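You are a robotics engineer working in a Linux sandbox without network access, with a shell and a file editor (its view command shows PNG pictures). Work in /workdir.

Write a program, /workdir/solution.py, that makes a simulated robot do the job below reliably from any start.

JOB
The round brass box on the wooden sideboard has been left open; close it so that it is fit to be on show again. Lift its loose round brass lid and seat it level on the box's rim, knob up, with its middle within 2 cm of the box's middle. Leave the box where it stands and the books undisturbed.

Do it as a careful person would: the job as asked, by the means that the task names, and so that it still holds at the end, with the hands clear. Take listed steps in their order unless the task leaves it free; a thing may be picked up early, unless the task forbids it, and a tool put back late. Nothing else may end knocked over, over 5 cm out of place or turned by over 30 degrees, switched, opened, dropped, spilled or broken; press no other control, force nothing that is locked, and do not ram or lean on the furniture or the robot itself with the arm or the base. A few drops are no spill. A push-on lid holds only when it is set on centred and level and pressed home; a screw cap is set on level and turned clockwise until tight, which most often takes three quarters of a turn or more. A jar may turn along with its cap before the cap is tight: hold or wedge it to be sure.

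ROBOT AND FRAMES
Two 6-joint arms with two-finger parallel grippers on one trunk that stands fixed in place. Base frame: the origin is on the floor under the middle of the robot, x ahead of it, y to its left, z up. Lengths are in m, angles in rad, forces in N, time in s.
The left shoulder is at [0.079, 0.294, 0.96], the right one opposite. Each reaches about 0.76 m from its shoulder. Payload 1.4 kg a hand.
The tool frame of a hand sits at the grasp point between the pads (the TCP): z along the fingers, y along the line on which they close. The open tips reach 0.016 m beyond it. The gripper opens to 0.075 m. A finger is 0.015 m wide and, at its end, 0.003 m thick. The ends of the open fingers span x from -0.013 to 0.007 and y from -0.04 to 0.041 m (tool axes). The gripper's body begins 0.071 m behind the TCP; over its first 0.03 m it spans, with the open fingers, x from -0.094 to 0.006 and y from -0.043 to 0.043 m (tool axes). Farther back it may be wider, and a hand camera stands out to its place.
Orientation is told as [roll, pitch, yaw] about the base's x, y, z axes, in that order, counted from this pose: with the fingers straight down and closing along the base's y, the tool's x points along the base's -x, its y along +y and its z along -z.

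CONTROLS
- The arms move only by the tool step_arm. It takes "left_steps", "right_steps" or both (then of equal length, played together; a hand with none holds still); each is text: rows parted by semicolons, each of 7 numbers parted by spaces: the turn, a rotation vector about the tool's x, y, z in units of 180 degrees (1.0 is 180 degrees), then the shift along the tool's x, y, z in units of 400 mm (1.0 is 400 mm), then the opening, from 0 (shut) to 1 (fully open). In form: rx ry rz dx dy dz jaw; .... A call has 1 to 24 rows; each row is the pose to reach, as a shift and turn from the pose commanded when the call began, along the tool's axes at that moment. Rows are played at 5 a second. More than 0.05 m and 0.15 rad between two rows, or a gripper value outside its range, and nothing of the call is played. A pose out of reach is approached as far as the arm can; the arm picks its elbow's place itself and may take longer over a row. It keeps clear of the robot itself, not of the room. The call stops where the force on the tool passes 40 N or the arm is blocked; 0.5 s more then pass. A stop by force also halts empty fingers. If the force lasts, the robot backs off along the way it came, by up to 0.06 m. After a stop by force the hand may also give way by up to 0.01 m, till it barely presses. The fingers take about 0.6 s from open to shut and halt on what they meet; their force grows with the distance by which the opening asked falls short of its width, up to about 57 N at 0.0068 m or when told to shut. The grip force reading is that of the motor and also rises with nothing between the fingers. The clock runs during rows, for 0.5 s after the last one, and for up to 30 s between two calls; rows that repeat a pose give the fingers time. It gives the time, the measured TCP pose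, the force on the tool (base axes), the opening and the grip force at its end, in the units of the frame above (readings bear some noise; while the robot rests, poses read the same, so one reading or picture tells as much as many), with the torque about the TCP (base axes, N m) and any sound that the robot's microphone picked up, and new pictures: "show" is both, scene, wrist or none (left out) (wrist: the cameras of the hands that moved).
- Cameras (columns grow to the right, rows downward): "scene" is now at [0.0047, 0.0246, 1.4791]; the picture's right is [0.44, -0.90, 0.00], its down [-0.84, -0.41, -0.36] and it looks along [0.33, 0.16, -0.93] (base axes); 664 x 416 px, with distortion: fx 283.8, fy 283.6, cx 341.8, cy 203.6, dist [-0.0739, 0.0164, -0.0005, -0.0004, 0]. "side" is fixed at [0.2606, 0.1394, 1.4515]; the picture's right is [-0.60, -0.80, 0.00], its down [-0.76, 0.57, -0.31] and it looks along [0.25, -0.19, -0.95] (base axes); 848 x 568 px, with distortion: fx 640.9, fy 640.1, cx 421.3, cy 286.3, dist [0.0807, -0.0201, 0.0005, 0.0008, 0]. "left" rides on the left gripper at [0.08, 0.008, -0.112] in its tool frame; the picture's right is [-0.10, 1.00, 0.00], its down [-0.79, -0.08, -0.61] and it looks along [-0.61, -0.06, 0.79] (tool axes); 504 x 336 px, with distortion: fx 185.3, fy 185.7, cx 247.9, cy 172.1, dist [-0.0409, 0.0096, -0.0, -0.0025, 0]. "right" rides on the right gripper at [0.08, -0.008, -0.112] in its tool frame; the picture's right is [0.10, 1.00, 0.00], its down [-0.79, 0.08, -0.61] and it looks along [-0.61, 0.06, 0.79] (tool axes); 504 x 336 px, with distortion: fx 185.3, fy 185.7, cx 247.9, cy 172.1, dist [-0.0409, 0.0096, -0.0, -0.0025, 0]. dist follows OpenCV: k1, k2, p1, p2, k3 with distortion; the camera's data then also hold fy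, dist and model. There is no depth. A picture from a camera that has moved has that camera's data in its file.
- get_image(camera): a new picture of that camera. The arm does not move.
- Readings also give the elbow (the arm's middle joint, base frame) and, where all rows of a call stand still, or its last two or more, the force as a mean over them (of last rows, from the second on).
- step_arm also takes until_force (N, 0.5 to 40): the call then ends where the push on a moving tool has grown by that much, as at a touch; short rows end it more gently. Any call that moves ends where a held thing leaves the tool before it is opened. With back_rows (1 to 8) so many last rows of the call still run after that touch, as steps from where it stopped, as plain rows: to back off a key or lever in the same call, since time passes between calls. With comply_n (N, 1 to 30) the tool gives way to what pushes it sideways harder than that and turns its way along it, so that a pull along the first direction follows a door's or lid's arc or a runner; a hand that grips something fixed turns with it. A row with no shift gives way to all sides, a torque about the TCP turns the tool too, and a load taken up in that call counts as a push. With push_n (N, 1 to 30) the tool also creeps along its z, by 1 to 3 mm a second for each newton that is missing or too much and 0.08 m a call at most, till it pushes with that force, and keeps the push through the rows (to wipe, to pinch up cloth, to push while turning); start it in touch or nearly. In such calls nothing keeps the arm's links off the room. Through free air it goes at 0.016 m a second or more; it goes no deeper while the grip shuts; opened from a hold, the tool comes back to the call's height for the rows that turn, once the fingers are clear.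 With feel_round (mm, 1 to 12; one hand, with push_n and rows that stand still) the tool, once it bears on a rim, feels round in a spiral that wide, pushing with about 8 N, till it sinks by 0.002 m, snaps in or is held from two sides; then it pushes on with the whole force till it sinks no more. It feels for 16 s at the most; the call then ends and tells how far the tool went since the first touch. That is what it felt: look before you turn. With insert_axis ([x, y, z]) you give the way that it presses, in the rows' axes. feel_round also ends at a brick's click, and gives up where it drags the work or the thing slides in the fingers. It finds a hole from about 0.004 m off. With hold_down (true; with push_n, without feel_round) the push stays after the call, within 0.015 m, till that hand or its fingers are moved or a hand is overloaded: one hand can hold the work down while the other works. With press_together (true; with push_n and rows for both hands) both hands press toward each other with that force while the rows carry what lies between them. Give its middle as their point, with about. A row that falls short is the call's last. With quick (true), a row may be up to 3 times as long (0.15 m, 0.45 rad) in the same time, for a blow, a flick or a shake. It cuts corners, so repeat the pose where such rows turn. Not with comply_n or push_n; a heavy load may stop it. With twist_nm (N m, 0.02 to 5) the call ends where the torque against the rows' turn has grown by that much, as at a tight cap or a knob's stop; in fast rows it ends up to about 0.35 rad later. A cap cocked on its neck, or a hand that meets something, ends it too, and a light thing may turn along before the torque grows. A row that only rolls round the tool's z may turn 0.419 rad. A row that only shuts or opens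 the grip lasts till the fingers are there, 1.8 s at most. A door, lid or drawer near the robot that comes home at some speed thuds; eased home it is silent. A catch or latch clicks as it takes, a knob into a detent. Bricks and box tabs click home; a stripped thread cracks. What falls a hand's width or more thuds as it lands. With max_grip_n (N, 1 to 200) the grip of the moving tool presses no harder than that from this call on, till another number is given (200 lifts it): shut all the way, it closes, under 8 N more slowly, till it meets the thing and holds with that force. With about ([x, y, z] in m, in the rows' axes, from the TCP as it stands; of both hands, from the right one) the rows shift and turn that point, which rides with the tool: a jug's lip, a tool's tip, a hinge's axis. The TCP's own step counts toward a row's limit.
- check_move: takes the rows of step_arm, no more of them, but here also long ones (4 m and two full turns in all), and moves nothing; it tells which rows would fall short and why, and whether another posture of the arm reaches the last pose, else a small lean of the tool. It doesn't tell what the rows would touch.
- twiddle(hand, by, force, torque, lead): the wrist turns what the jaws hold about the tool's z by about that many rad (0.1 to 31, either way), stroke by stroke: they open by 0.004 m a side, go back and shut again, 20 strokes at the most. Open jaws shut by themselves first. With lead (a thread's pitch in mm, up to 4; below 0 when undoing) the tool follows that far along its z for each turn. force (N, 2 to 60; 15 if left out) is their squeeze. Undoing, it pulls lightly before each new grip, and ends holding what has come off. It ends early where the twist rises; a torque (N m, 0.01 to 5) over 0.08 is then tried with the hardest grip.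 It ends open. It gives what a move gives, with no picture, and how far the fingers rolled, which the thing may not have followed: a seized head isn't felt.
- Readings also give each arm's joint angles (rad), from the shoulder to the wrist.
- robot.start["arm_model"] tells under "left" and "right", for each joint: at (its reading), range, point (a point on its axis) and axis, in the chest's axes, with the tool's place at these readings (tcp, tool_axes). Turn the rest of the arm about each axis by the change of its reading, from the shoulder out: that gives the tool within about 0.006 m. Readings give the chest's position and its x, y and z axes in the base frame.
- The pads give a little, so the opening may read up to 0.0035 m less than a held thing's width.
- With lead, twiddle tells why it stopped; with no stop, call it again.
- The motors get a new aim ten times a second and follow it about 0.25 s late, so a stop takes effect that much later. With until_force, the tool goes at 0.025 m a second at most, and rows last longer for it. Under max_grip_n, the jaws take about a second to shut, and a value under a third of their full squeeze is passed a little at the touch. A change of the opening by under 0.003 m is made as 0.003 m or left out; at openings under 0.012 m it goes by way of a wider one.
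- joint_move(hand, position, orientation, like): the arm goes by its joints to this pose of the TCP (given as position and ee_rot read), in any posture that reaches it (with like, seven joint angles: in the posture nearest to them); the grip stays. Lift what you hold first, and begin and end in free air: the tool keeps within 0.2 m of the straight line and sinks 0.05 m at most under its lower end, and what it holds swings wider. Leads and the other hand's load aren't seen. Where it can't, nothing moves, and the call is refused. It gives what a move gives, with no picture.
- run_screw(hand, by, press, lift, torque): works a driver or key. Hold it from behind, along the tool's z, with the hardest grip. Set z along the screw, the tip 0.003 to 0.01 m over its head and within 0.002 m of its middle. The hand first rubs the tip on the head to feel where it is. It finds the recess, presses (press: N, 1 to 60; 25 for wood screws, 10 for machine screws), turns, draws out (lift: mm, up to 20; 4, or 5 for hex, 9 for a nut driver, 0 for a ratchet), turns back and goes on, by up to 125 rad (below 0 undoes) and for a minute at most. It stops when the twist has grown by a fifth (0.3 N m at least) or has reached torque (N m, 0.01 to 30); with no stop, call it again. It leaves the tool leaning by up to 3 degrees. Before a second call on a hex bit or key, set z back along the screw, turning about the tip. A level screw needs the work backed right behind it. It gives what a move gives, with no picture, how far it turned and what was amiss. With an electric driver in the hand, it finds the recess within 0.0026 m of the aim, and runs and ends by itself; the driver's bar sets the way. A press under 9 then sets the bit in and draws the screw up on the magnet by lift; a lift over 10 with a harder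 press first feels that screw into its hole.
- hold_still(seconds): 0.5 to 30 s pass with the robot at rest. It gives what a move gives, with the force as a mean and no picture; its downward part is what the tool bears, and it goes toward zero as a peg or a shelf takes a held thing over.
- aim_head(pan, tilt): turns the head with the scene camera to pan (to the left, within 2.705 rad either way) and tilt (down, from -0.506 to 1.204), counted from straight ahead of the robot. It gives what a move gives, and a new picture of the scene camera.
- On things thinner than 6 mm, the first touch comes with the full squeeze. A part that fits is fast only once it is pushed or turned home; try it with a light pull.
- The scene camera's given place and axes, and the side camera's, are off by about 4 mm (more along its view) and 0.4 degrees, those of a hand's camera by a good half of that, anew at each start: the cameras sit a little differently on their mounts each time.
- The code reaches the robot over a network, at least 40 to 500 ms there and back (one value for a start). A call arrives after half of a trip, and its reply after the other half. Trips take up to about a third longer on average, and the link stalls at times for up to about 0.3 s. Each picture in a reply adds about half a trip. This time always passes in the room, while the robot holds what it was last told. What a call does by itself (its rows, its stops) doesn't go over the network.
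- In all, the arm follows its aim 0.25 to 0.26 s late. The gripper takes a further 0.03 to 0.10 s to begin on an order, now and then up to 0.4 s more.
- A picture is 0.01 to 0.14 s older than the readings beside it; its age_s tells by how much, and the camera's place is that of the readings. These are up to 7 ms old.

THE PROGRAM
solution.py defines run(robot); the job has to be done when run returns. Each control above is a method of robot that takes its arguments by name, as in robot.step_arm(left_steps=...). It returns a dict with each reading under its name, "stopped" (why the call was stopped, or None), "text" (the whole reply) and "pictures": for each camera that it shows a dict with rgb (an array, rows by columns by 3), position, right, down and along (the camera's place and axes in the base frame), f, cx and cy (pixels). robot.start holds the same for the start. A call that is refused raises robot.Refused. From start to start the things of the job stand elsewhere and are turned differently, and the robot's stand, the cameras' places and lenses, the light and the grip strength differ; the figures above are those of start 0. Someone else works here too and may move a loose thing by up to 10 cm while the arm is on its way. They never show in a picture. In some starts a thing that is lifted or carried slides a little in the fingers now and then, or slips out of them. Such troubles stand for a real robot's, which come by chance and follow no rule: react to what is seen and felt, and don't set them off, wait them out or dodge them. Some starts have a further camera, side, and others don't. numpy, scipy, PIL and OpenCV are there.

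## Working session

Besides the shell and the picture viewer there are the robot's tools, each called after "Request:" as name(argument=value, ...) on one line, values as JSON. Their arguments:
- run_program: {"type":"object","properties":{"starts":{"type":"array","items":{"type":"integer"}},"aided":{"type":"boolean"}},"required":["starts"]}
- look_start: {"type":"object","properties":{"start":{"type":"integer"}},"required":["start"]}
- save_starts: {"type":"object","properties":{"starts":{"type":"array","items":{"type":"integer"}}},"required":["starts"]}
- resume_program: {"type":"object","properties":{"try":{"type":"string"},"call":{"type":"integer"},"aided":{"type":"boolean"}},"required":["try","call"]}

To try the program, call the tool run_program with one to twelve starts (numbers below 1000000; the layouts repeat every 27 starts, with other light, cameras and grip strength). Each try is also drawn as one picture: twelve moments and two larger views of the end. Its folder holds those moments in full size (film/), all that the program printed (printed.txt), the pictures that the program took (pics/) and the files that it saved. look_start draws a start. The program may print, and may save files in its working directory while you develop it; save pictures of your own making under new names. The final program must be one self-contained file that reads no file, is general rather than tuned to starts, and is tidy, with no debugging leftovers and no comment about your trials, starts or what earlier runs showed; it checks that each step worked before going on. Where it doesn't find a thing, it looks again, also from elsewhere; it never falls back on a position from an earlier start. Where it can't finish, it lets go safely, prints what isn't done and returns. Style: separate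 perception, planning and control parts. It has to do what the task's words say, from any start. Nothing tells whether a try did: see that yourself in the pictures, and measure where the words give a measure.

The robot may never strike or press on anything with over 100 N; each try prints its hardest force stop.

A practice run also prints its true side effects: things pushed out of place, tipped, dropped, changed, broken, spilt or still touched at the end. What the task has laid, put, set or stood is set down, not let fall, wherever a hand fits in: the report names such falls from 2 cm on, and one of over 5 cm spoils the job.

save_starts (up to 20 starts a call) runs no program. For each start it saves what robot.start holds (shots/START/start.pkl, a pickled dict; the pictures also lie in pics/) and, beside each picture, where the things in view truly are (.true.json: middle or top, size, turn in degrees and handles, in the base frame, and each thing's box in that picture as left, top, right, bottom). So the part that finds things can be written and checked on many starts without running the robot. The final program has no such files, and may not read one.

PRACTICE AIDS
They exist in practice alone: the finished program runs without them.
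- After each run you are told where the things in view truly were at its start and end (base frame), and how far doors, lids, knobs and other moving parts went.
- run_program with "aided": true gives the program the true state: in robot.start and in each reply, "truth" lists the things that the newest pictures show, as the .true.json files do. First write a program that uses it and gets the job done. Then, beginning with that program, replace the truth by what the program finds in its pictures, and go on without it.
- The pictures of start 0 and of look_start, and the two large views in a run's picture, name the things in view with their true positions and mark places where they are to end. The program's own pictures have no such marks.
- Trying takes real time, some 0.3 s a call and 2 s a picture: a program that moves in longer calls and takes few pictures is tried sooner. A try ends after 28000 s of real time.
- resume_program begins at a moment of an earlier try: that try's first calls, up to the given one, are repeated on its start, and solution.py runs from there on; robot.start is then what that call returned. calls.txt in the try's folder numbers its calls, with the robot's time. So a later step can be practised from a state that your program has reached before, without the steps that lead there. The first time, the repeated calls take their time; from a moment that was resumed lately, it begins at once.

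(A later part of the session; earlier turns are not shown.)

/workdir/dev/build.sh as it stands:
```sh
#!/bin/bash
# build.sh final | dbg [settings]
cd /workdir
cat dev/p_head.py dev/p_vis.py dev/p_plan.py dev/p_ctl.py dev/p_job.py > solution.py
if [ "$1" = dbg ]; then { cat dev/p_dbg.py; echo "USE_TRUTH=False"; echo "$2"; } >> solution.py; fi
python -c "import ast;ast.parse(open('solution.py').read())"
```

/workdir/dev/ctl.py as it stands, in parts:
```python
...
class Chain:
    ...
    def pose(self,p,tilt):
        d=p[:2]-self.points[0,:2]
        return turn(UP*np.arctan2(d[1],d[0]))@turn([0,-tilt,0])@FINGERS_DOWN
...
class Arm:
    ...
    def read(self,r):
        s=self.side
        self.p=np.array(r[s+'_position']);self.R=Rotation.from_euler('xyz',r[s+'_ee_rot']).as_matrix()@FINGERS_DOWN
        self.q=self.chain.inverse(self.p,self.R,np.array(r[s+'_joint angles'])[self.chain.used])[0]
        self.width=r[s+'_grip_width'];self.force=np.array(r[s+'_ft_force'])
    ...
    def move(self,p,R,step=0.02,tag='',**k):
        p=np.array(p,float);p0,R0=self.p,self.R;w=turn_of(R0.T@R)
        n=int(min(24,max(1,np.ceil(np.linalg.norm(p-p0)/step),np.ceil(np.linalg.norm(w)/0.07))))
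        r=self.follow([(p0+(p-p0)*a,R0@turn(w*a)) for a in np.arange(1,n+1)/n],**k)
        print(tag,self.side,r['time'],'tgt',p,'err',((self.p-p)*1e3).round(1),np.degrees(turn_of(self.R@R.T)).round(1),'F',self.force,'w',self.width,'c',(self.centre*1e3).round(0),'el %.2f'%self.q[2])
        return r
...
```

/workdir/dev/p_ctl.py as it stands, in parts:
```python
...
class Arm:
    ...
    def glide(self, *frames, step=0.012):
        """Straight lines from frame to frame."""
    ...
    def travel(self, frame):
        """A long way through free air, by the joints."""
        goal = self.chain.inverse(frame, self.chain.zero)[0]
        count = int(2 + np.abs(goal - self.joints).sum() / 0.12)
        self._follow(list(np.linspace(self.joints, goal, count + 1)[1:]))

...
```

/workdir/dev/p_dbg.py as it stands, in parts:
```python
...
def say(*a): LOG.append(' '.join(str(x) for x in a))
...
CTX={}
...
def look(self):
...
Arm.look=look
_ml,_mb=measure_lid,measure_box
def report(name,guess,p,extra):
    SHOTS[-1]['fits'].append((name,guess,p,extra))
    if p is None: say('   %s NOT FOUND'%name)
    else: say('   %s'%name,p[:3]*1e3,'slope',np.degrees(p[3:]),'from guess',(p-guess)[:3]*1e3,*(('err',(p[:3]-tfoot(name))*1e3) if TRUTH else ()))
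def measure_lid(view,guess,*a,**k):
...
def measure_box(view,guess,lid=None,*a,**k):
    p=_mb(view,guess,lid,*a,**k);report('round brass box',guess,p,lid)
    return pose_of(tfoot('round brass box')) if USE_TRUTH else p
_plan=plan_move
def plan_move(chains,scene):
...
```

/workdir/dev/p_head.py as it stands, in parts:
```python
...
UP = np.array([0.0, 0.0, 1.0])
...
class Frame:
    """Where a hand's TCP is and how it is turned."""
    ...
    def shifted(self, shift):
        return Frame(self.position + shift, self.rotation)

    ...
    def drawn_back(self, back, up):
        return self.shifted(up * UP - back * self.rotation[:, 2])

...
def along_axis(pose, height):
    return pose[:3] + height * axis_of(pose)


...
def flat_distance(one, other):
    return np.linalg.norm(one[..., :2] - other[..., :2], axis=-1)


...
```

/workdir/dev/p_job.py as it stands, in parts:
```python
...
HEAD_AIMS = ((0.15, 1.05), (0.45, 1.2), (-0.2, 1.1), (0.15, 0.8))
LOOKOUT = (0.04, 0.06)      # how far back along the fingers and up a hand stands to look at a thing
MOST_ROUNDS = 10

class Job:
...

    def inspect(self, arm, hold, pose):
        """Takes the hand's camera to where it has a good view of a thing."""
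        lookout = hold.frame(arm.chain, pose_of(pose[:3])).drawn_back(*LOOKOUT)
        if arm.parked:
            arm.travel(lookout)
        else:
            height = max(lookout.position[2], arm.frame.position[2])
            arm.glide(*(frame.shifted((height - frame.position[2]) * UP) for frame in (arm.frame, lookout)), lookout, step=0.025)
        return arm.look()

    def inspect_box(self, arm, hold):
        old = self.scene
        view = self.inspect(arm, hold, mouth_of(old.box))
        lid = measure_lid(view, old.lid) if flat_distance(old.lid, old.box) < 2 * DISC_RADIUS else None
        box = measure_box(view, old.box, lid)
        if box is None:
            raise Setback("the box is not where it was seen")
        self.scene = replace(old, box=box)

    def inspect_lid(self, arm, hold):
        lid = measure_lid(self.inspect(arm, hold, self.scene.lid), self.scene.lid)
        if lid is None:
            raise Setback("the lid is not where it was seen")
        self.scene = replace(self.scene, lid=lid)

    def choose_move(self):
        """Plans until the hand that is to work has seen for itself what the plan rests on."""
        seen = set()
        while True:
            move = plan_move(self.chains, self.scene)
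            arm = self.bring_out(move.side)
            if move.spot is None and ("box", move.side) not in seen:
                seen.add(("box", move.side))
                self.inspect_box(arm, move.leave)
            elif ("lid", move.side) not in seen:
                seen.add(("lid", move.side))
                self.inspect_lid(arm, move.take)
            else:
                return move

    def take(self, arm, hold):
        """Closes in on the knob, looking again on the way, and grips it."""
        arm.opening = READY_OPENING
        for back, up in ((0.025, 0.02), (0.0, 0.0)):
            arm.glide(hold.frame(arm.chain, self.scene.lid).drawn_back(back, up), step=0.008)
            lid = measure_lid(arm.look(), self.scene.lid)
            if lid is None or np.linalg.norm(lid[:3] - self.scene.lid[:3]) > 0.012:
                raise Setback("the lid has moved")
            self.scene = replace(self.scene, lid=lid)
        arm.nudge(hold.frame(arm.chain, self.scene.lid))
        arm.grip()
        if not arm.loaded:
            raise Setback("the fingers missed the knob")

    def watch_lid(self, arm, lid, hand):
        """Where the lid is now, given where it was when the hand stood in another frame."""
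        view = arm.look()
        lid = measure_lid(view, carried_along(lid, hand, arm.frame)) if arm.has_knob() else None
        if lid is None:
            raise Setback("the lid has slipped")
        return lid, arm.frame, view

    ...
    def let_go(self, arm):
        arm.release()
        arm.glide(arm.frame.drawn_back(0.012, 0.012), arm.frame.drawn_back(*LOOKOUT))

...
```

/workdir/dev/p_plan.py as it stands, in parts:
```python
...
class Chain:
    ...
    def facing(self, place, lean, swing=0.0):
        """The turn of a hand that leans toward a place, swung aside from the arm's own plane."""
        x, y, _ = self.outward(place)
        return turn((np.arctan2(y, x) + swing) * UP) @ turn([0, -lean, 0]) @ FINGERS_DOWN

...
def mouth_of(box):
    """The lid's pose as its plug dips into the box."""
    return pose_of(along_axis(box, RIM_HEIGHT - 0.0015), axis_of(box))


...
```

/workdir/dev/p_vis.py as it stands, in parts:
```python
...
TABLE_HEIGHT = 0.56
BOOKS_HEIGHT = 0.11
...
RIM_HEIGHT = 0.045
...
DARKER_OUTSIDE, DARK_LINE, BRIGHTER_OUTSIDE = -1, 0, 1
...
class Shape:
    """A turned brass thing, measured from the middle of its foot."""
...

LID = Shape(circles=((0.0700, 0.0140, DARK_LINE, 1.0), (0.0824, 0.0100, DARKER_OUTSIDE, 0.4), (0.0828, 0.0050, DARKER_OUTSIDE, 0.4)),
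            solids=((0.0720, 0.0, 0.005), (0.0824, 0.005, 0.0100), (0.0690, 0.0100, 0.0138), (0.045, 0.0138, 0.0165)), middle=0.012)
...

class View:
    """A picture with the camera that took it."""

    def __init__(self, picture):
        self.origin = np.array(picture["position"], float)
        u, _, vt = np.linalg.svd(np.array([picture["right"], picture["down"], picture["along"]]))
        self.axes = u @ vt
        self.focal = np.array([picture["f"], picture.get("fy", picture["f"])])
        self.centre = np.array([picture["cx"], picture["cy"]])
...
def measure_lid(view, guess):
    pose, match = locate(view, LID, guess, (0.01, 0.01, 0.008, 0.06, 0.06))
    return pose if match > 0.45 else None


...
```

View /workdir/m.png

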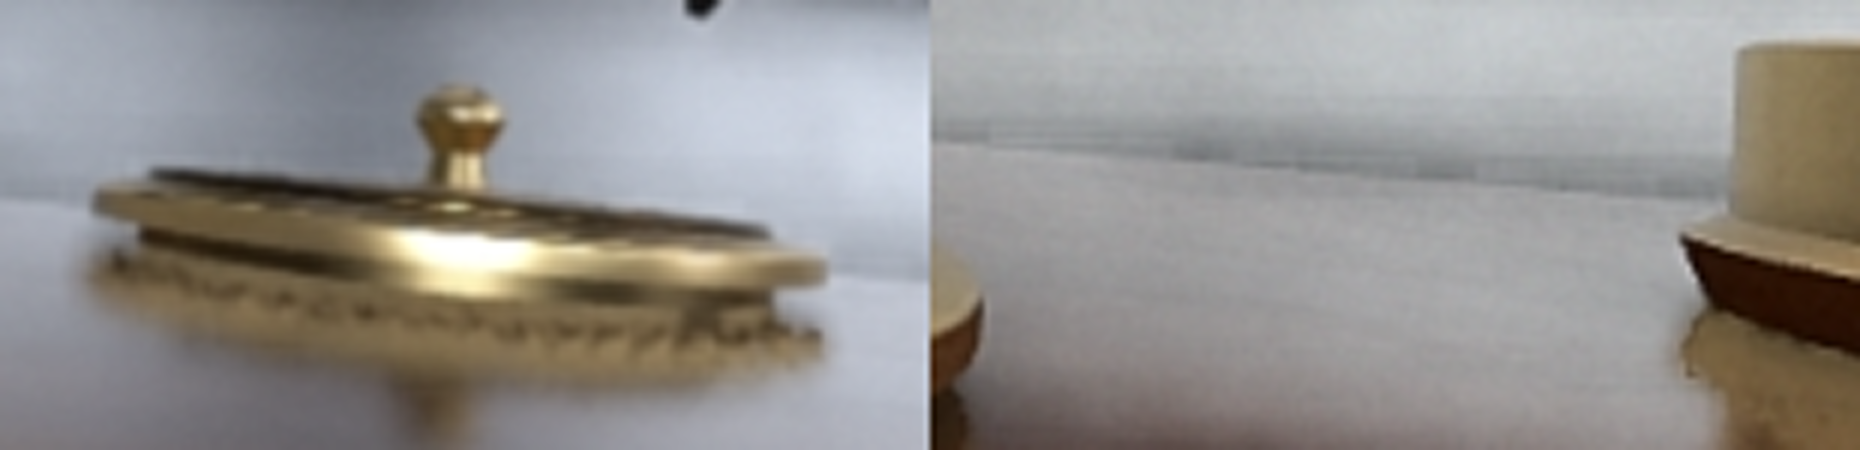

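```bash
cd /workdir && python - <<'E'
s=open('dev/p_vis.py').read()
a=s.index("LID = Shape(");b=s.index("class View")
s=s[:a]+'''LID = Shape(circles=((0.0702, 0.0143, DARK_LINE, 1.0),           # the bead
                     (0.0830, 0.0106, DARKER_OUTSIDE, 0.4),      # the edge's upper corner
                     (0.0830, 0.0050, DARKER_OUTSIDE, 0.4)),     # and its lower one
            solids=((0.072, 0.0, 0.005), (0.083, 0.005, 0.0106), (0.069, 0.0106, 0.014), (0.045, 0.014, 0.0165)),
            middle=0.012)
BOX = Shape(circles=((0.080, RIM_HEIGHT, DARKER_OUTSIDE, 1.0),   # the rim, outside
                     (0.077, RIM_HEIGHT, BRIGHTER_OUTSIDE, 0.6),  # and inside
                     (0.086, 0.012, DARKER_OUTSIDE, 0.7),        # the flange's edge
                     (0.080, 0.016, BRIGHTER_OUTSIDE, 0.6)),     # where the wall meets it
            solids=((0.0798, 0.0, RIM_HEIGHT),),
            middle=0.025)


'''+s[b:]
open('dev/p_vis.py','w').write(s)
s=open('dev/p_plan.py').read()
s+='''def lookout(chain, pose):
    """A frame from which a hand's camera has all of a thing in view, below the fingertips."""
    place = pose[:3] + 0.02 * UP
    lean = np.radians(np.interp(flat_distance(place, chain.points[0]), [0.35, 0.6], [10, 38]))
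    return Frame(place, chain.facing(place, lean)).drawn_back(0.17, 0.0)


def path_overhead(start, goal):
    """Up, across above the books, and down."""
    corners = [frame.shifted(max(TABLE_HEIGHT + BOOKS_HEIGHT + 0.04 - frame.position[2], 0) * UP) for frame in (start, goal)]
    return (*corners, goal)


'''
open('dev/p_plan.py','w').write(s)
s=open('dev/p_job.py').read()
a=s.index("    def inspect(self");b=s.index("    def inspect_box(")
s=s[:a]+'''    def inspect(self, arm, pose):
        frame = lookout(arm.chain, pose)
        if arm.parked:
            arm.travel(frame)
        else:
            arm.glide(*path_overhead(arm.frame, frame), step=0.025)
        return arm.look()

'''+s[b:]
s=s.replace("def inspect_box(self, arm, hold)","def inspect_box(self, arm)").replace("def inspect_lid(self, arm, hold)","def inspect_lid(self, arm)")
s=s.replace("self.inspect(arm, hold, mouth_of(old.box))","self.inspect(arm, old.box)").replace("self.inspect(arm, hold, self.scene.lid)","self.inspect(arm, self.scene.lid)")
s=s.replace("self.inspect_box(arm, move.leave)","self.inspect_box(arm)").replace("self.inspect_lid(arm, move.take)","self.inspect_lid(arm)")
s=s.replace('''        for back, up in ((0.025, 0.02), (0.0, 0.0)):
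            arm.glide(hold.frame(arm.chain, self.scene.lid).drawn_back(back, up), step=0.008)
''','''        arm.glide(*path_overhead(arm.frame, hold.frame(arm.chain, self.scene.lid).drawn_back(0.025, 0.06))[1:], step=0.025)
        for back, up in ((0.025, 0.015), (0.0, 0.0)):
            arm.glide(hold.frame(arm.chain, self.scene.lid).drawn_back(back, up), step=0.008)
''')
s=s.replace("arm.frame.drawn_back(*LOOKOUT))","arm.frame.drawn_back(0.025, 0.08))")
s=s.replace("LOOKOUT = (0.04, 0.06)      # how far back along the fingers and up a hand stands to look at a thing\n","")
s=s.replace('''        view = arm.look()
        lid = measure_lid(view, self.scene.lid)
        box = None''','''        view = self.inspect(arm, self.scene.box)
        lid = measure_lid(view, self.scene.lid)
        box = None''')
open('dev/p_job.py','w').write(s)
s=open('dev/p_dbg.py').read()
s=s.replace("    SHOTS[-1]['fits'].append((name,guess,p,extra))","    SHOTS[-1]['fits'].append((name,guess,p,extra));name0=name")
s=s.replace("if p is None: say('   %s NOT FOUND'%name)","if p is None: say('   %s NOT FOUND'%name,'m%.2f'%CTX['m'])").replace("say('   %s'%name,p[:3]*1e3","say('   %s'%name[-3:],'m%.2f'%CTX['m'],p[:3]*1e3")
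s=s.replace("_ml,_mb=","""_locate=locate
def locate(*a,**k):
    r=_locate(*a,**k);CTX['m']=r[1];return r
_ml,_mb=""")
s=s.replace("report('round brass box',guess,p,lid)\n","report('round brass box',guess,p,lid)\n    if p is not None and lid is not None: say('   REL',(lid[:3]-along_axis(p,0.04))*1e3,'slant',np.degrees(lid[3:]-p[3:]))\n")
open('dev/p_dbg.py','w').write(s)
E
dev/build.sh dbg "MOST_ROUNDS=4"
```

```text
(no output)
```

Request:
run_program(starts=[25,19,21,0], aided=true)

```text
start 25: the program crashed; ended at 129 s after 67 calls; force stops 0; side effects: brass box lid is still touched; picture: runs/013_start25/film.png
truly, at the start (base frame, m): brass lid middle [0.556, 0.154, 0.58], turned -24.0 degrees; round brass box middle [0.709, -0.029, 0.582], turned -62.0 degrees; Paper book middle [0.349, 0.419, 0.626], turned -48.0 degrees; Quiet Rooms book middle [0.384, 0.412, 0.601], turned -39.0 degrees; Ferns book middle [0.345, 0.444, 0.651], turned -43.0 degrees; Stone book middle [0.398, 0.412, 0.574], turned -45.0 degrees; far top sideboard drawer middle [0.401, 0.32, 0.426], slid to 0.0 (shut 0.0, open 0.3)
truly, at the end (base frame, m): brass lid middle [0.557, 0.153, 0.581], turned -24.0 degrees; round brass box middle [0.709, -0.029, 0.582], turned -62.0 degrees; near top sideboard drawer middle [0.673, 0.047, 0.426], slid to 0.0 (shut 0.0, open 0.3); Ferns book middle [0.345, 0.444, 0.651], turned -43.0 degrees; Paper book middle [0.349, 0.419, 0.626], turned -48.0 degrees; Quiet Rooms book middle [0.384, 0.412, 0.601], turned -39.0 degrees; far top sideboard drawer middle [0.401, 0.32, 0.426], slid to 0.0 (shut 0.0, open 0.3); Stone book middle [0.398, 0.412, 0.574], turned -45.0 degrees; near middle sideboard drawer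 middle [0.673, 0.047, 0.27], slid to 0.0 (shut 0.0, open 0.3); far middle sideboard drawer middle [0.401, 0.32, 0.27], slid to 0.0 (shut 0.0, open 0.3)
truly, parts that move: far top sideboard drawer slides from 0 (shut) to 300 (open) mm: 0 at the start, 0 to 0 on the way, 0 at the end; near top sideboard drawer slides from 0 (shut) to 300 (open) mm: 0 at the start, 0 to 0 on the way, 0 at the end; near middle sideboard drawer slides from 0 (shut) to 300 (open) mm: 0 at the start, 0 to 0 on the way, 0 at the end; far middle sideboard drawer slides from 0 (shut) to 300 (open) mm: 0 at the start, 0 to 0 on the way, 0 at the end
Starting over: the lid has moved.
Starting over: the lid has moved.
Starting over: the lid has moved.
Traceback (most recent call last):
  File "solution.py", line 969, in run
    try: _run(Spy(robot))
         ~~~~^^^^^^^^^^^^
  File "solution.py", line 903, in run
    if Job(robot).run():
       ~~~~~~~~~~~~~~^^
  File "solution.py", line 891, in run
    self.seat(arm, move)
    ~~~~~~~~~^^^^^^^^^^^
  File "solution.py", line 850, in seat
    lid, hand, view = self.carry(arm, mouth_of(self.scene.box), move.leave.swing)
                      ~~~~~~~~~~^^^^^^^^^^^^^^^^^^^^^^^^^^^^^^^^^^^^^^^^^^^^^^^^^
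  File "solution.py", line 839, in carry
    arm.glide(*carry_path(hand, lid, hover, self.scene.box))
    ~~~~~~~~~^^^^^^^^^^^^^^^^^^^^^^^^^^^^^^^^^^^^^^^^^^^^^^^
  File "solution.py", line 675, in glide
    self._follow(path[1:])
    ~~~~~~~~~~~~^^^^^^^^^^
  File "solution.py", line 925, in follow
    try: _follow(self,path,in_free_air)
         ~~~~~~~^^^^^^^^^^^^^^^^^^^^^^^
  File "solution.py", line 659, in _follow
    self._play(aims + aims[-1:])
    ~~~~~~~~~~^^^^^^^^^^^^^^^^^^
  File "solution.py", line 640, in _play
    reply = self.robot.step_arm(**{f"{self.side}_steps": text})
  File "solution.py", line 920, in g
    r=f(**k);s.rec(r);s.last=r;return r
Refused: row 1 steps farther than a row can; nothing moved

start 19: the program crashed; ended at 26 s after 14 calls; force stops 0; side effects: brass box lid is still touched; picture: runs/013_start19/film.png
truly, at the start (base frame, m): brass lid middle [0.728, 0.176, 0.58], turned -160.0 degrees; round brass box middle [0.658, -0.116, 0.582], turned -70.0 degrees; Ferns book middle [0.409, 0.367, 0.651], turned -43.0 degrees; short blue vase middle [0.143, 0.708, 0.707], turned 45.0 degrees; Paper book middle [0.413, 0.342, 0.626], turned -48.0 degrees; Quiet Rooms book middle [0.448, 0.335, 0.601], turned -39.0 degrees; Stone book middle [0.463, 0.335, 0.574], turned -45.0 degrees; tall blue vase middle [-0.001, 0.663, 0.757], turned 45.0 degrees
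truly, at the end (base frame, m): brass lid middle [0.728, 0.174, 0.58], turned -160.0 degrees; round brass box middle [0.658, -0.116, 0.582], turned -70.0 degrees; near top sideboard drawer middle [0.709, -0.059, 0.426], slid to 0.0 (shut 0.0, open 0.3); Stone book middle [0.463, 0.335, 0.574], turned -45.0 degrees; Quiet Rooms book middle [0.448, 0.335, 0.601], turned -39.0 degrees; far top sideboard drawer middle [0.437, 0.214, 0.426], slid to 0.0 (shut 0.0, open 0.3); Paper book middle [0.413, 0.342, 0.626], turned -48.0 degrees; Ferns book middle [0.409, 0.367, 0.651], turned -43.0 degrees; near middle sideboard drawer middle [0.709, -0.059, 0.27], slid to 0.0 (shut 0.0, open 0.3); far middle sideboard drawer middle [0.437, 0.214, 0.27], slid to 0.0 (shut 0.0, open 0.3)
truly, parts that move: far top sideboard drawer slides from 0 (shut) to 300 (open) mm: 0 at the start, 0 to 0 on the way, 0 at the end; near top sideboard drawer slides from 0 (shut) to 300 (open) mm: 0 at the start, 0 to 0 on the way, 0 at the end; near middle sideboard drawer slides from 0 (shut) to 300 (open) mm: 0 at the start, 0 to 0 on the way, 0 at the end; far middle sideboard drawer slides from 0 (shut) to 300 (open) mm: 0 at the start, 0 to 0 on the way, 0 at the end
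Traceback (most recent call last):
  File "solution.py", line 969, in run
    try: _run(Spy(robot))
         ~~~~^^^^^^^^^^^^
  File "solution.py", line 903, in run
    if Job(robot).run():
       ~~~~~~~~~~~~~~^^
  File "solution.py", line 889, in run
    self.put_aside(arm, move)
    ~~~~~~~~~~~~~~^^^^^^^^^^^
  File "solution.py", line 844, in put_aside
    lid, hand, _ = self.carry(arm, spot, move.leave.swing)
                   ~~~~~~~~~~^^^^^^^^^^^^^^^^^^^^^^^^^^^^^
  File "solution.py", line 839, in carry
    arm.glide(*carry_path(hand, lid, hover, self.scene.box))
    ~~~~~~~~~^^^^^^^^^^^^^^^^^^^^^^^^^^^^^^^^^^^^^^^^^^^^^^^
  File "solution.py", line 675, in glide
    self._follow(path[1:])
    ~~~~~~~~~~~~^^^^^^^^^^
  File "solution.py", line 925, in follow
    try: _follow(self,path,in_free_air)
         ~~~~~~~^^^^^^^^^^^^^^^^^^^^^^^
  File "solution.py", line 659, in _follow
    self._play(aims + aims[-1:])
    ~~~~~~~~~~^^^^^^^^^^^^^^^^^^
  File "solution.py", line 640, in _play
    reply = self.robot.step_arm(**{f"{self.side}_steps": text})
  File "solution.py", line 920, in g
    r=f(**k);s.rec(r);s.last=r;return r
Refused: row 1 steps farther than a row can; nothing moved

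start 21: the program ran to its end; ended at 92 s after 56 calls; force stops 0; side effects: none; picture: runs/013_start21/film.png
truly, at the start (base frame, m): brass lid middle [0.361, 0.205, 0.58], turned -49.0 degrees; round brass box middle [0.572, 0.006, 0.582], turned -105.0 degrees; Quiet Rooms book middle [0.219, 0.438, 0.601], turned -39.0 degrees; Paper book middle [0.184, 0.445, 0.626], turned -48.0 degrees; Ferns book middle [0.18, 0.47, 0.651], turned -43.0 degrees; Stone book middle [0.233, 0.438, 0.574], turned -45.0 degrees; far top sideboard drawer middle [0.366, 0.285, 0.426], slid to 0.0 (shut 0.0, open 0.3); near top sideboard drawer middle [0.638, 0.012, 0.426], slid to 0.0 (shut 0.0, open 0.3)
truly, at the end (base frame, m): brass lid middle [0.571, 0.006, 0.62], turned -53.0 degrees; round brass box middle [0.572, 0.006, 0.582], turned -105.0 degrees; Ferns book middle [0.18, 0.47, 0.651], turned -43.0 degrees; Paper book middle [0.184, 0.445, 0.626], turned -48.0 degrees; Quiet Rooms book middle [0.219, 0.438, 0.601], turned -39.0 degrees; Stone book middle [0.233, 0.438, 0.574], turned -45.0 degrees; far top sideboard drawer middle [0.366, 0.285, 0.426], slid to 0.0 (shut 0.0, open 0.3)
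truly, parts that move: far top sideboard drawer slides from 0 (shut) to 300 (open) mm: 0 at the start, 0 to 0 on the way, 0 at the end; near top sideboard drawer slides from 0 (shut) to 300 (open) mm: 0 at the start, 0 to 0 on the way, 0 at the end; far middle sideboard drawer slides from 0 (shut) to 300 (open) mm: 0 at the start, 0 to 0 on the way, 0 at the end; near middle sideboard drawer slides from 0 (shut) to 300 (open) mm: 0 at the start, 0 to 0 on the way, 0 at the end
Starting over: the lid has moved.
The box is closed.

start 0: the program ran to its end; ended at 51 s after 30 calls; force stops 0; side effects: none; picture: runs/013_start0/film.png
truly, at the start (base frame, m): brass lid middle [0.462, 0.09, 0.58], turned 147.0 degrees; round brass box middle [0.622, -0.093, 0.582], turned 154.0 degrees; Paper book middle [0.282, 0.348, 0.626], turned -48.0 degrees; Ferns book middle [0.278, 0.373, 0.651], turned -43.0 degrees; Quiet Rooms book middle [0.317, 0.341, 0.601], turned -39.0 degrees; Stone book middle [0.331, 0.341, 0.574], turned -45.0 degrees; far top sideboard drawer middle [0.401, 0.249, 0.426], slid to 0.0 (shut 0.0, open 0.3)
truly, at the end (base frame, m): brass lid middle [0.619, -0.093, 0.62], turned 123.0 degrees; round brass box middle [0.622, -0.093, 0.582], turned 154.0 degrees; Ferns book middle [0.278, 0.373, 0.651], turned -43.0 degrees; Paper book middle [0.282, 0.348, 0.626], turned -48.0 degrees; Quiet Rooms book middle [0.317, 0.341, 0.601], turned -39.0 degrees; Stone book middle [0.331, 0.341, 0.574], turned -45.0 degrees
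truly, parts that move: far top sideboard drawer slides from 0 (shut) to 300 (open) mm: 0 at the start, 0 to 0 on the way, 0 at the end; near top sideboard drawer slides from 0 (shut) to 300 (open) mm: 0 at the start, 0 to 0 on the way, 0 at the end; far middle sideboard drawer slides from 0 (shut) to 300 (open) mm: 0 at the start, 0 to 0 on the way, 0 at the end; near middle sideboard drawer slides from 0 (shut) to 300 (open) mm: 0 at the start, 0 to 0 on the way, 0 at the end
The box is closed.
```

```bash
cd /workdir; ls; ls dev; wc -l dev/p_*.py; cat dev/build.sh
```

```text
dev
m.png
m0.png
m1.png
m2.png
m_left.png
m_right.png
m_side.png
pics
runs
shots
solution.py
start0
base.py
build.sh
cal0.py
cal1.py
cal2.py
cal3.py
cal4.py
ctl.py
data.py
e1.py
e2.py
e3.py
e4.py
e5.py
e6.py
e7.py
fr.py
fr2.py
kin.py
lib.py
mont.py
p_ctl.py
p_dbg.py
p_head.py
p_job.py
p_plan.py
p_vis.py
reach.py
show.py
t_books.py
t_books2.py
t_plan.py
t_scene.py
t_wrist.py
top.py
vis.py
x1.py
  143 dev/p_ctl.py
   64 dev/p_dbg.py
   87 dev/p_head.py
  167 dev/p_job.py
  240 dev/p_plan.py
  269 dev/p_vis.py
  970 total
#!/bin/bash
# build.sh final | dbg [settings]
cd /workdir
cat dev/p_head.py dev/p_vis.py dev/p_plan.py dev/p_ctl.py dev/p_job.py > solution.py
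if [ "$1" = dbg ]; then { cat dev/p_dbg.py; echo "USE_TRUTH=False"; echo "$2"; } >> solution.py; fi
python -c "import ast;ast.parse(open('solution.py').read())"
```

```bash
cd /workdir; cat dev/p_head.py dev/p_vis.py
```

```text
"""Closes the round brass box on the sideboard with its loose lid.

The head camera finds the lid, the box and the books. A hand takes the lid by its knob,
leaning outward as far as the reach calls for, and centres it over the box with its own
camera. Where no single hand reaches both, the lid is first set down between the two arms.
"""
from dataclasses import dataclass, replace

import cv2
import numpy as np
from scipy.spatial.transform import Rotation

# ----------------------------------------------------------------------------- geometry

UP = np.array([0.0, 0.0, 1.0])
FINGERS_DOWN = np.diag([-1.0, 1.0, -1.0])


def unit(vectors):
    return vectors / np.linalg.norm(vectors, axis=-1, keepdims=True)


def turn(rotation_vector):
    return cv2.Rodrigues(np.asarray(rotation_vector, float))[0]


def turn_of(matrix):
    return Rotation.from_matrix(matrix).as_rotvec()


def turn_between(one, other):
    """The smallest rotation vector that takes one direction to the other."""
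    cross = np.cross(one, other)
    return cross * np.arctan2(np.linalg.norm(cross), one @ other) / max(np.linalg.norm(cross), 1e-9)


@dataclass(frozen=True)
class Frame:
    """Where a hand's TCP is and how it is turned."""
    position: np.ndarray
    rotation: np.ndarray

    def shifted(self, shift):
        return Frame(self.position + shift, self.rotation)

    def turned(self, rotation_vector, about):
        rotation = turn(rotation_vector)
        return Frame(about + rotation @ (self.position - about), rotation @ self.rotation)

    def drawn_back(self, back, up):
        return self.shifted(up * UP - back * self.rotation[:, 2])

    def toward(self, other, share):
        return Frame(self.position + share * (other.position - self.position),
                     self.rotation @ turn(share * turn_of(self.rotation.T @ other.rotation)))

    def place_of(self, point_in_tool):
        return self.position + self.rotation @ point_in_tool


def axis_of(pose):
    """A round thing's pose is [x, y, z of the middle of its foot, slope of its axis along x, along y]."""
    return unit(np.concatenate([pose[..., 3:], np.ones_like(pose[..., :1])], axis=-1))


def pose_of(foot, axis=UP):
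    return np.r_[foot, axis[:2] / axis[2]]


def along_axis(pose, height):
    return pose[:3] + height * axis_of(pose)


def carried_along(pose, before, after):
    """The pose of a thing that rides with a hand from one frame to another."""
    rotation = after.rotation @ before.rotation.T
    return pose_of(after.position + rotation @ (pose[:3] - before.position), rotation @ axis_of(pose))


def flat_distance(one, other):
    return np.linalg.norm(one[..., :2] - other[..., :2], axis=-1)


class Setback(Exception):
    """A step did not work; the job goes on from a fresh look."""


# ----------------------------------------------------------------------------- perception

TABLE_HEIGHT = 0.56
BOOKS_HEIGHT = 0.11
DISC_RADIUS = 0.085
PLUG_DEPTH = 0.005
KNOB_HEIGHT = 0.0333
KNOB_WIDTH = 0.020
RIM_HEIGHT = 0.045
BEAD_WIDTH = 0.0028
DARKER_OUTSIDE, DARK_LINE, BRIGHTER_OUTSIDE = -1, 0, 1
SHARP = 0.6


@dataclass(frozen=True)
class Shape:
    """A turned brass thing, measured from the middle of its foot."""
    circles: tuple    # radius, height, look and weight of the circles that show on it
    solids: tuple     # radius, bottom and top of cylinders that hide what is behind them
    middle: float     # the height at which it looks most like a flat disc


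LID = Shape(circles=((0.0702, 0.0143, DARK_LINE, 1.0),           # the bead
                     (0.0830, 0.0106, DARKER_OUTSIDE, 0.4),      # the edge's upper corner
                     (0.0830, 0.0050, DARKER_OUTSIDE, 0.4)),     # and its lower one
            solids=((0.072, 0.0, 0.005), (0.083, 0.005, 0.0106), (0.069, 0.0106, 0.014), (0.045, 0.014, 0.0165)),
            middle=0.012)
BOX = Shape(circles=((0.080, RIM_HEIGHT, DARKER_OUTSIDE, 1.0),   # the rim, outside
                     (0.077, RIM_HEIGHT, BRIGHTER_OUTSIDE, 0.6),  # and inside
                     (0.086, 0.012, DARKER_OUTSIDE, 0.7),        # the flange's edge
                     (0.080, 0.016, BRIGHTER_OUTSIDE, 0.6)),     # where the wall meets it
            solids=((0.0798, 0.0, RIM_HEIGHT),),
            middle=0.025)


class View:
    """A picture with the camera that took it."""

    def __init__(self, picture):
        self.origin = np.array(picture["position"], float)
        u, _, vt = np.linalg.svd(np.array([picture["right"], picture["down"], picture["along"]]))
        self.axes = u @ vt
        self.focal = np.array([picture["f"], picture.get("fy", picture["f"])])
        self.centre = np.array([picture["cx"], picture["cy"]])
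        self.dist = np.array(picture.get("dist", np.zeros(5)), float)
        self.rgb = np.asarray(picture["rgb"], np.float32)
        self.grey = self.rgb[..., :2].mean(axis=2)
        self.size = np.array(self.grey.shape[::-1])

    def blurred(self, blur):
        return cv2.GaussianBlur(self.grey, (0, 0), blur)

    def project(self, points):
        local = (points - self.origin) @ self.axes.T
        depth = np.maximum(local[..., 2], 1e-3)
        x, y = np.clip(local[..., 0] / depth, -3, 3), np.clip(local[..., 1] / depth, -3, 3)
        k1, k2, p1, p2, k3 = self.dist
        r2 = np.minimum(x * x + y * y, 3.5)
        gain = 1 + r2 * (k1 + r2 * (k2 + r2 * k3))
        return np.stack([x * gain + 2 * p1 * x * y + p2 * (r2 + 2 * x * x),
                         y * gain + p1 * (r2 + 2 * y * y) + 2 * p2 * x * y], -1) * self.focal + self.centre

    def inside(self, pixels, margin=0.0):
        return np.all((pixels >= margin) & (pixels <= self.size - 1 - margin), axis=-1)

    @staticmethod
    def sample(image, pixels):
        pixels = pixels.astype(np.float32)
        return cv2.remap(image, pixels[..., 0], pixels[..., 1], cv2.INTER_LINEAR, borderMode=cv2.BORDER_REPLICATE)


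def placed(points, pose):
    """Points given in a thing's own axes, with the thing at one pose or at each of many."""
    axis = axis_of(pose)
    first = unit(np.cross([0.0, 1.0, 0.0], axis))
    return pose[..., None, :3] + points @ np.stack([first, np.cross(axis, first), axis], axis=-2)


def circle_points(radius, height, angles):
    return np.stack(np.broadcast_arrays(radius * np.cos(angles), radius * np.sin(angles), height), axis=-1)


def hidden(view, points, shape, pose, margin=-0.0003):
    """Which points the shape hides from the camera."""
    axis = axis_of(pose)
    start, ray = points - pose[:3], view.origin - points
    height, climb = start @ axis, ray @ axis
    flat_start, flat_ray = start - np.outer(height, axis), ray - np.outer(climb, axis)
    climb = np.where(np.abs(climb) < 1e-6, 1e-6, climb)
    nearest = -np.sum(flat_start * flat_ray, 1) / np.maximum(np.sum(flat_ray ** 2, 1), 1e-9)
    result = np.zeros(len(points), bool)
    for radius, bottom, top in shape.solids:
        ends = np.sort([(bottom - margin - height) / climb, (top + margin - height) / climb], axis=0)
        enter, leave = np.maximum(ends[0], 0), np.minimum(ends[1], 1)
        closest = flat_start + flat_ray * np.clip(nearest, enter, leave)[:, None]
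        result |= (enter < leave) & (np.linalg.norm(closest, axis=1) < radius + margin)
    return result


class Outline:
    """The points on a shape's circles that a camera can see, with the shape at about a given pose."""

    def __init__(self, view, shape, pose, cover, count):
        circles = np.repeat(np.array(shape.circles), count, axis=0)
        angles = np.arange(len(circles)) * 2 * np.pi / count
        points = placed(circle_points(circles[:, 0], circles[:, 1], angles), pose)
        seen = view.inside(view.project(points), 4) & ~hidden(view, points, shape, pose)
        if cover is not None:
            seen &= ~hidden(view, points, LID, cover, margin=0.0006)
        radius, height, self.look, self.weight = circles[seen].T
        self.view = view
        self.points = circle_points(radius, height, angles[seen])
        self.neighbours = circle_points(radius, height, angles[seen] + 0.01)
        self.bead_width = BEAD_WIDTH * view.focal[0] / ((points[seen] - view.origin) @ view.axes[2])

    def pixels(self, pose):
        return self.view.project(placed(self.points, pose))

    def pixels_and_normals(self, pose):
        pixels = self.pixels(pose)
        tangents = self.view.project(placed(self.neighbours, pose)) - pixels
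        return pixels, unit(tangents[..., ::-1] * [-1, 1] + 1e-9)

    def response(self, pixels, normals, blur):
        """How strongly the picture shows each point's kind of edge at these pixels: in grey levels, and as a contrast."""
        image = self.view.blurred(blur)
        line = self.look == DARK_LINE
        gap = np.where(line, self.bead_width / 2 + 2 * blur, 1.3 * blur)

        def grey(offset):
            return self.view.sample(image, pixels + normals * offset[:, None])

        inner, outer = grey(-gap), grey(gap)
        core = (grey(-self.bead_width / 3) + grey(0 * gap) + grey(self.bead_width / 3)) / 3
        darker = np.minimum(inner, outer)
        strength = np.where(line, (inner + outer) / 2 - core, self.look * (outer - inner))
        return strength, np.where(line, (darker - core) / (core + 30), strength / (darker + 30))

    def scores(self, poses, blur):
        contrast = self.response(*self.pixels_and_normals(poses), blur)[1]
        return np.tanh(np.maximum(contrast, -0.03) / 0.2) @ self.weight / max(self.weight.sum(), 5.0)

    def edges(self, pose, reach):
        """For each point the best edge across the circle within reach: its pixel, its normal and its worth."""
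        pixels, normals = self.pixels_and_normals(pose)
        steps = np.arange(-reach, reach + 0.25, 0.5)[:, None]
        strength, contrast = self.response(pixels + normals * steps[..., None], normals, SHARP)
        before, at, after = strength[:-2], strength[1:-1], strength[2:]
        peaks = (at >= before) & (at > after) & (contrast[1:-1] > 0.05)
        best = np.argmax(peaks * at * np.exp(-0.5 * (steps[1:-1] / reach) ** 2), axis=0), np.arange(len(pixels))
        offsets = steps[1:-1] + 0.25 * peaks * (after - before) / np.maximum(2 * at - before - after, 1e-6)
        worth = peaks * self.weight * np.clip(contrast[1:-1] / 0.25, 0, 1)
        return pixels + normals * offsets[best][:, None], normals, worth[best]


def fit(view, shape, pose, guess, spread, cover):
    """Draws a pose onto the picture's edges; also tells which share of the outline then lies on one."""
    stiffness = np.diag(1 / spread ** 2)
    nudges = 1e-5 * np.vstack([np.zeros(5), np.eye(5)])
    for reach in (5, 3, 2, 2):
        outline = Outline(view, shape, pose, cover, 96)
        if len(outline.points) < 20:
            return pose, 0.0
        edges, normals, worth = outline.edges(pose, reach)
        for tolerance in (reach / 2, reach / 3, reach / 4):
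            misses = np.sum((outline.pixels(pose + nudges) - edges) * normals, axis=-1)
            slope = (misses[1:] - misses[0]) / 1e-5
            weight = worth / (1 + (misses[0] / tolerance) ** 2) ** 2
            pose = pose - np.linalg.solve((slope * weight) @ slope.T + stiffness,
                                          slope @ (weight * misses[0]) + stiffness @ (pose - guess))
    return pose, np.average((np.abs(misses[0]) < 0.9) & (worth > 0), weights=outline.weight)


def locate(view, shape, guess, spread, cover=None):
    """The pose near a guess at which a shape best matches the picture, and its share of matched outline."""
    random = np.random.default_rng(0)
    spread = np.array(spread)
    outline = Outline(view, shape, guess, cover, 40)
    if len(outline.points) < 8:
        return guess, 0.0
    poses = guess[None]
    for share, blur in ((1.0, 3.0), (0.4, 2.0), (0.2, 1.4), (0.1, 1.0)):
        poses = np.repeat(poses, 1600 // len(poses), axis=0) + share * spread * random.standard_normal((1600, 5))
        merit = outline.scores(poses, blur) - 0.003 * np.sum(((poses - guess) / spread) ** 2, axis=1)
        poses = poses[np.argsort(-merit)[:40]]
    return max((fit(view, shape, pose, guess, spread, cover) for pose in (guess, *poses[[0, 3, 12]])), key=lambda match: match[1])


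CELL = 0.004
TRUNK_SHADOW = 0.23    # nearer than this the trunk hides the sideboard from the head


def from_above(view, height):
    """The picture laid out on a level plane in front of the robot: places and their colours."""
    x, y = np.meshgrid(np.arange(0.12, 1.0, CELL), np.arange(-0.6, 0.7, CELL), indexing="ij")
    places = np.stack([x, y, np.full_like(x, height)], -1)
    pixels = view.project(places)
    return places, view.sample(view.rgb, pixels) * view.inside(pixels)[..., None]


def ring_mean(image, inner, outer):
    steps = np.arange(-round(outer / CELL), round(outer / CELL) + 1) * CELL
    radius = np.hypot(*np.meshgrid(steps, steps))
    kernel = ((radius >= inner) & (radius <= outer)).astype(np.float32)
    return cv2.filter2D(image, -1, kernel / kernel.sum())


def brass_discs(view, height, count=4):
    """Middles of the patches that look most like a brass disc of the right size, best first."""
    places, colours = from_above(view, height)
    yellow = np.clip(colours[..., :2].min(axis=2) - colours[..., 2], 0, None).astype(np.float32)
    score = ring_mean(yellow, 0.0, DISC_RADIUS - 0.005) - ring_mean(yellow, DISC_RADIUS + 0.005, DISC_RADIUS + 0.03)
    peaks = (score == cv2.dilate(score, np.ones((15, 15)))) & (score > 0.4 * score.max())
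    return places[peaks][np.argsort(-score[peaks])[:count]]


def find_books(view, lid, box):
    """Flat places near the lid that are taken by pale things: the books, and the wall behind."""
    places, colours = from_above(view, TABLE_HEIGHT + BOOKS_HEIGHT / 2)
    colours = cv2.GaussianBlur(colours, (0, 0), 1)
    from_lid, from_box = (np.linalg.norm(places[..., :2] - pose[:2], axis=2) for pose in (lid, box))
    darkest = colours.min(axis=2)
    white = np.median(colours[darkest > np.percentile(darkest, 88)], axis=0)
    colours = colours * white.min() / white
    wood = np.median(darkest[np.abs(np.minimum(from_lid, from_box) - 0.15) < 0.04])
    pale = (colours.min(axis=2) - 2 * np.ptp(colours, axis=2) > 1.1 * wood) & (darkest > 1.25 * wood)
    pale &= (from_lid < 0.45) & (places[..., 0] > TRUNK_SHADOW)
    pale = cv2.morphologyEx(pale.astype(np.uint8), cv2.MORPH_OPEN, np.ones((3, 3)))
    pale = cv2.morphologyEx(pale, cv2.MORPH_CLOSE, cv2.getStructuringElement(cv2.MORPH_ELLIPSE, (15, 15)))
    _, labels, stats, _ = cv2.connectedComponentsWithStats(pale)
    large = (pale > 0) & (stats[labels, cv2.CC_STAT_AREA] * CELL ** 2 > 0.004)
    return places[::2, ::2, :2][large[::2, ::2]]


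def search(view, shape, heights, spread, least_match):
    """The best match of a shape anywhere in a picture, standing at one of the heights, or None."""
    matches = [(None, least_match)]
    for height in heights:
        for middle in brass_discs(view, height + shape.middle):
            matches.append(locate(view, shape, pose_of(middle - shape.middle * UP), spread))
    return max(matches, key=lambda match: match[1])[0]


def search_lid(view):
    return search(view, LID, (TABLE_HEIGHT, TABLE_HEIGHT + RIM_HEIGHT), (0.008, 0.008, 0.005, 0.05, 0.05), 0.6)


def search_box(view):
    return search(view, BOX, (TABLE_HEIGHT,), (0.008, 0.008, 0.002, 0.01, 0.01), 0.53)


def measure_lid(view, guess):
    pose, match = locate(view, LID, guess, (0.01, 0.01, 0.008, 0.06, 0.06))
    return pose if match > 0.45 else None


def measure_box(view, guess, lid=None):
    spread = (0.01, 0.01, 0.008, 0.06, 0.06) if lid is None else (0.008, 0.008, 0.006, 0.02, 0.02)
    pose, match = locate(view, BOX, guess, spread, lid)
    return pose if match > 0.35 else None


def sits_home(lid, box):
    offset = lid[:3] - along_axis(box, RIM_HEIGHT - PLUG_DEPTH)
    rise = offset @ axis_of(box)
    slant = np.linalg.norm(turn_between(axis_of(lid), axis_of(box)))
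    return np.linalg.norm(offset) < 0.006 and rise < 0.0025 and slant < np.radians(2.2)
```

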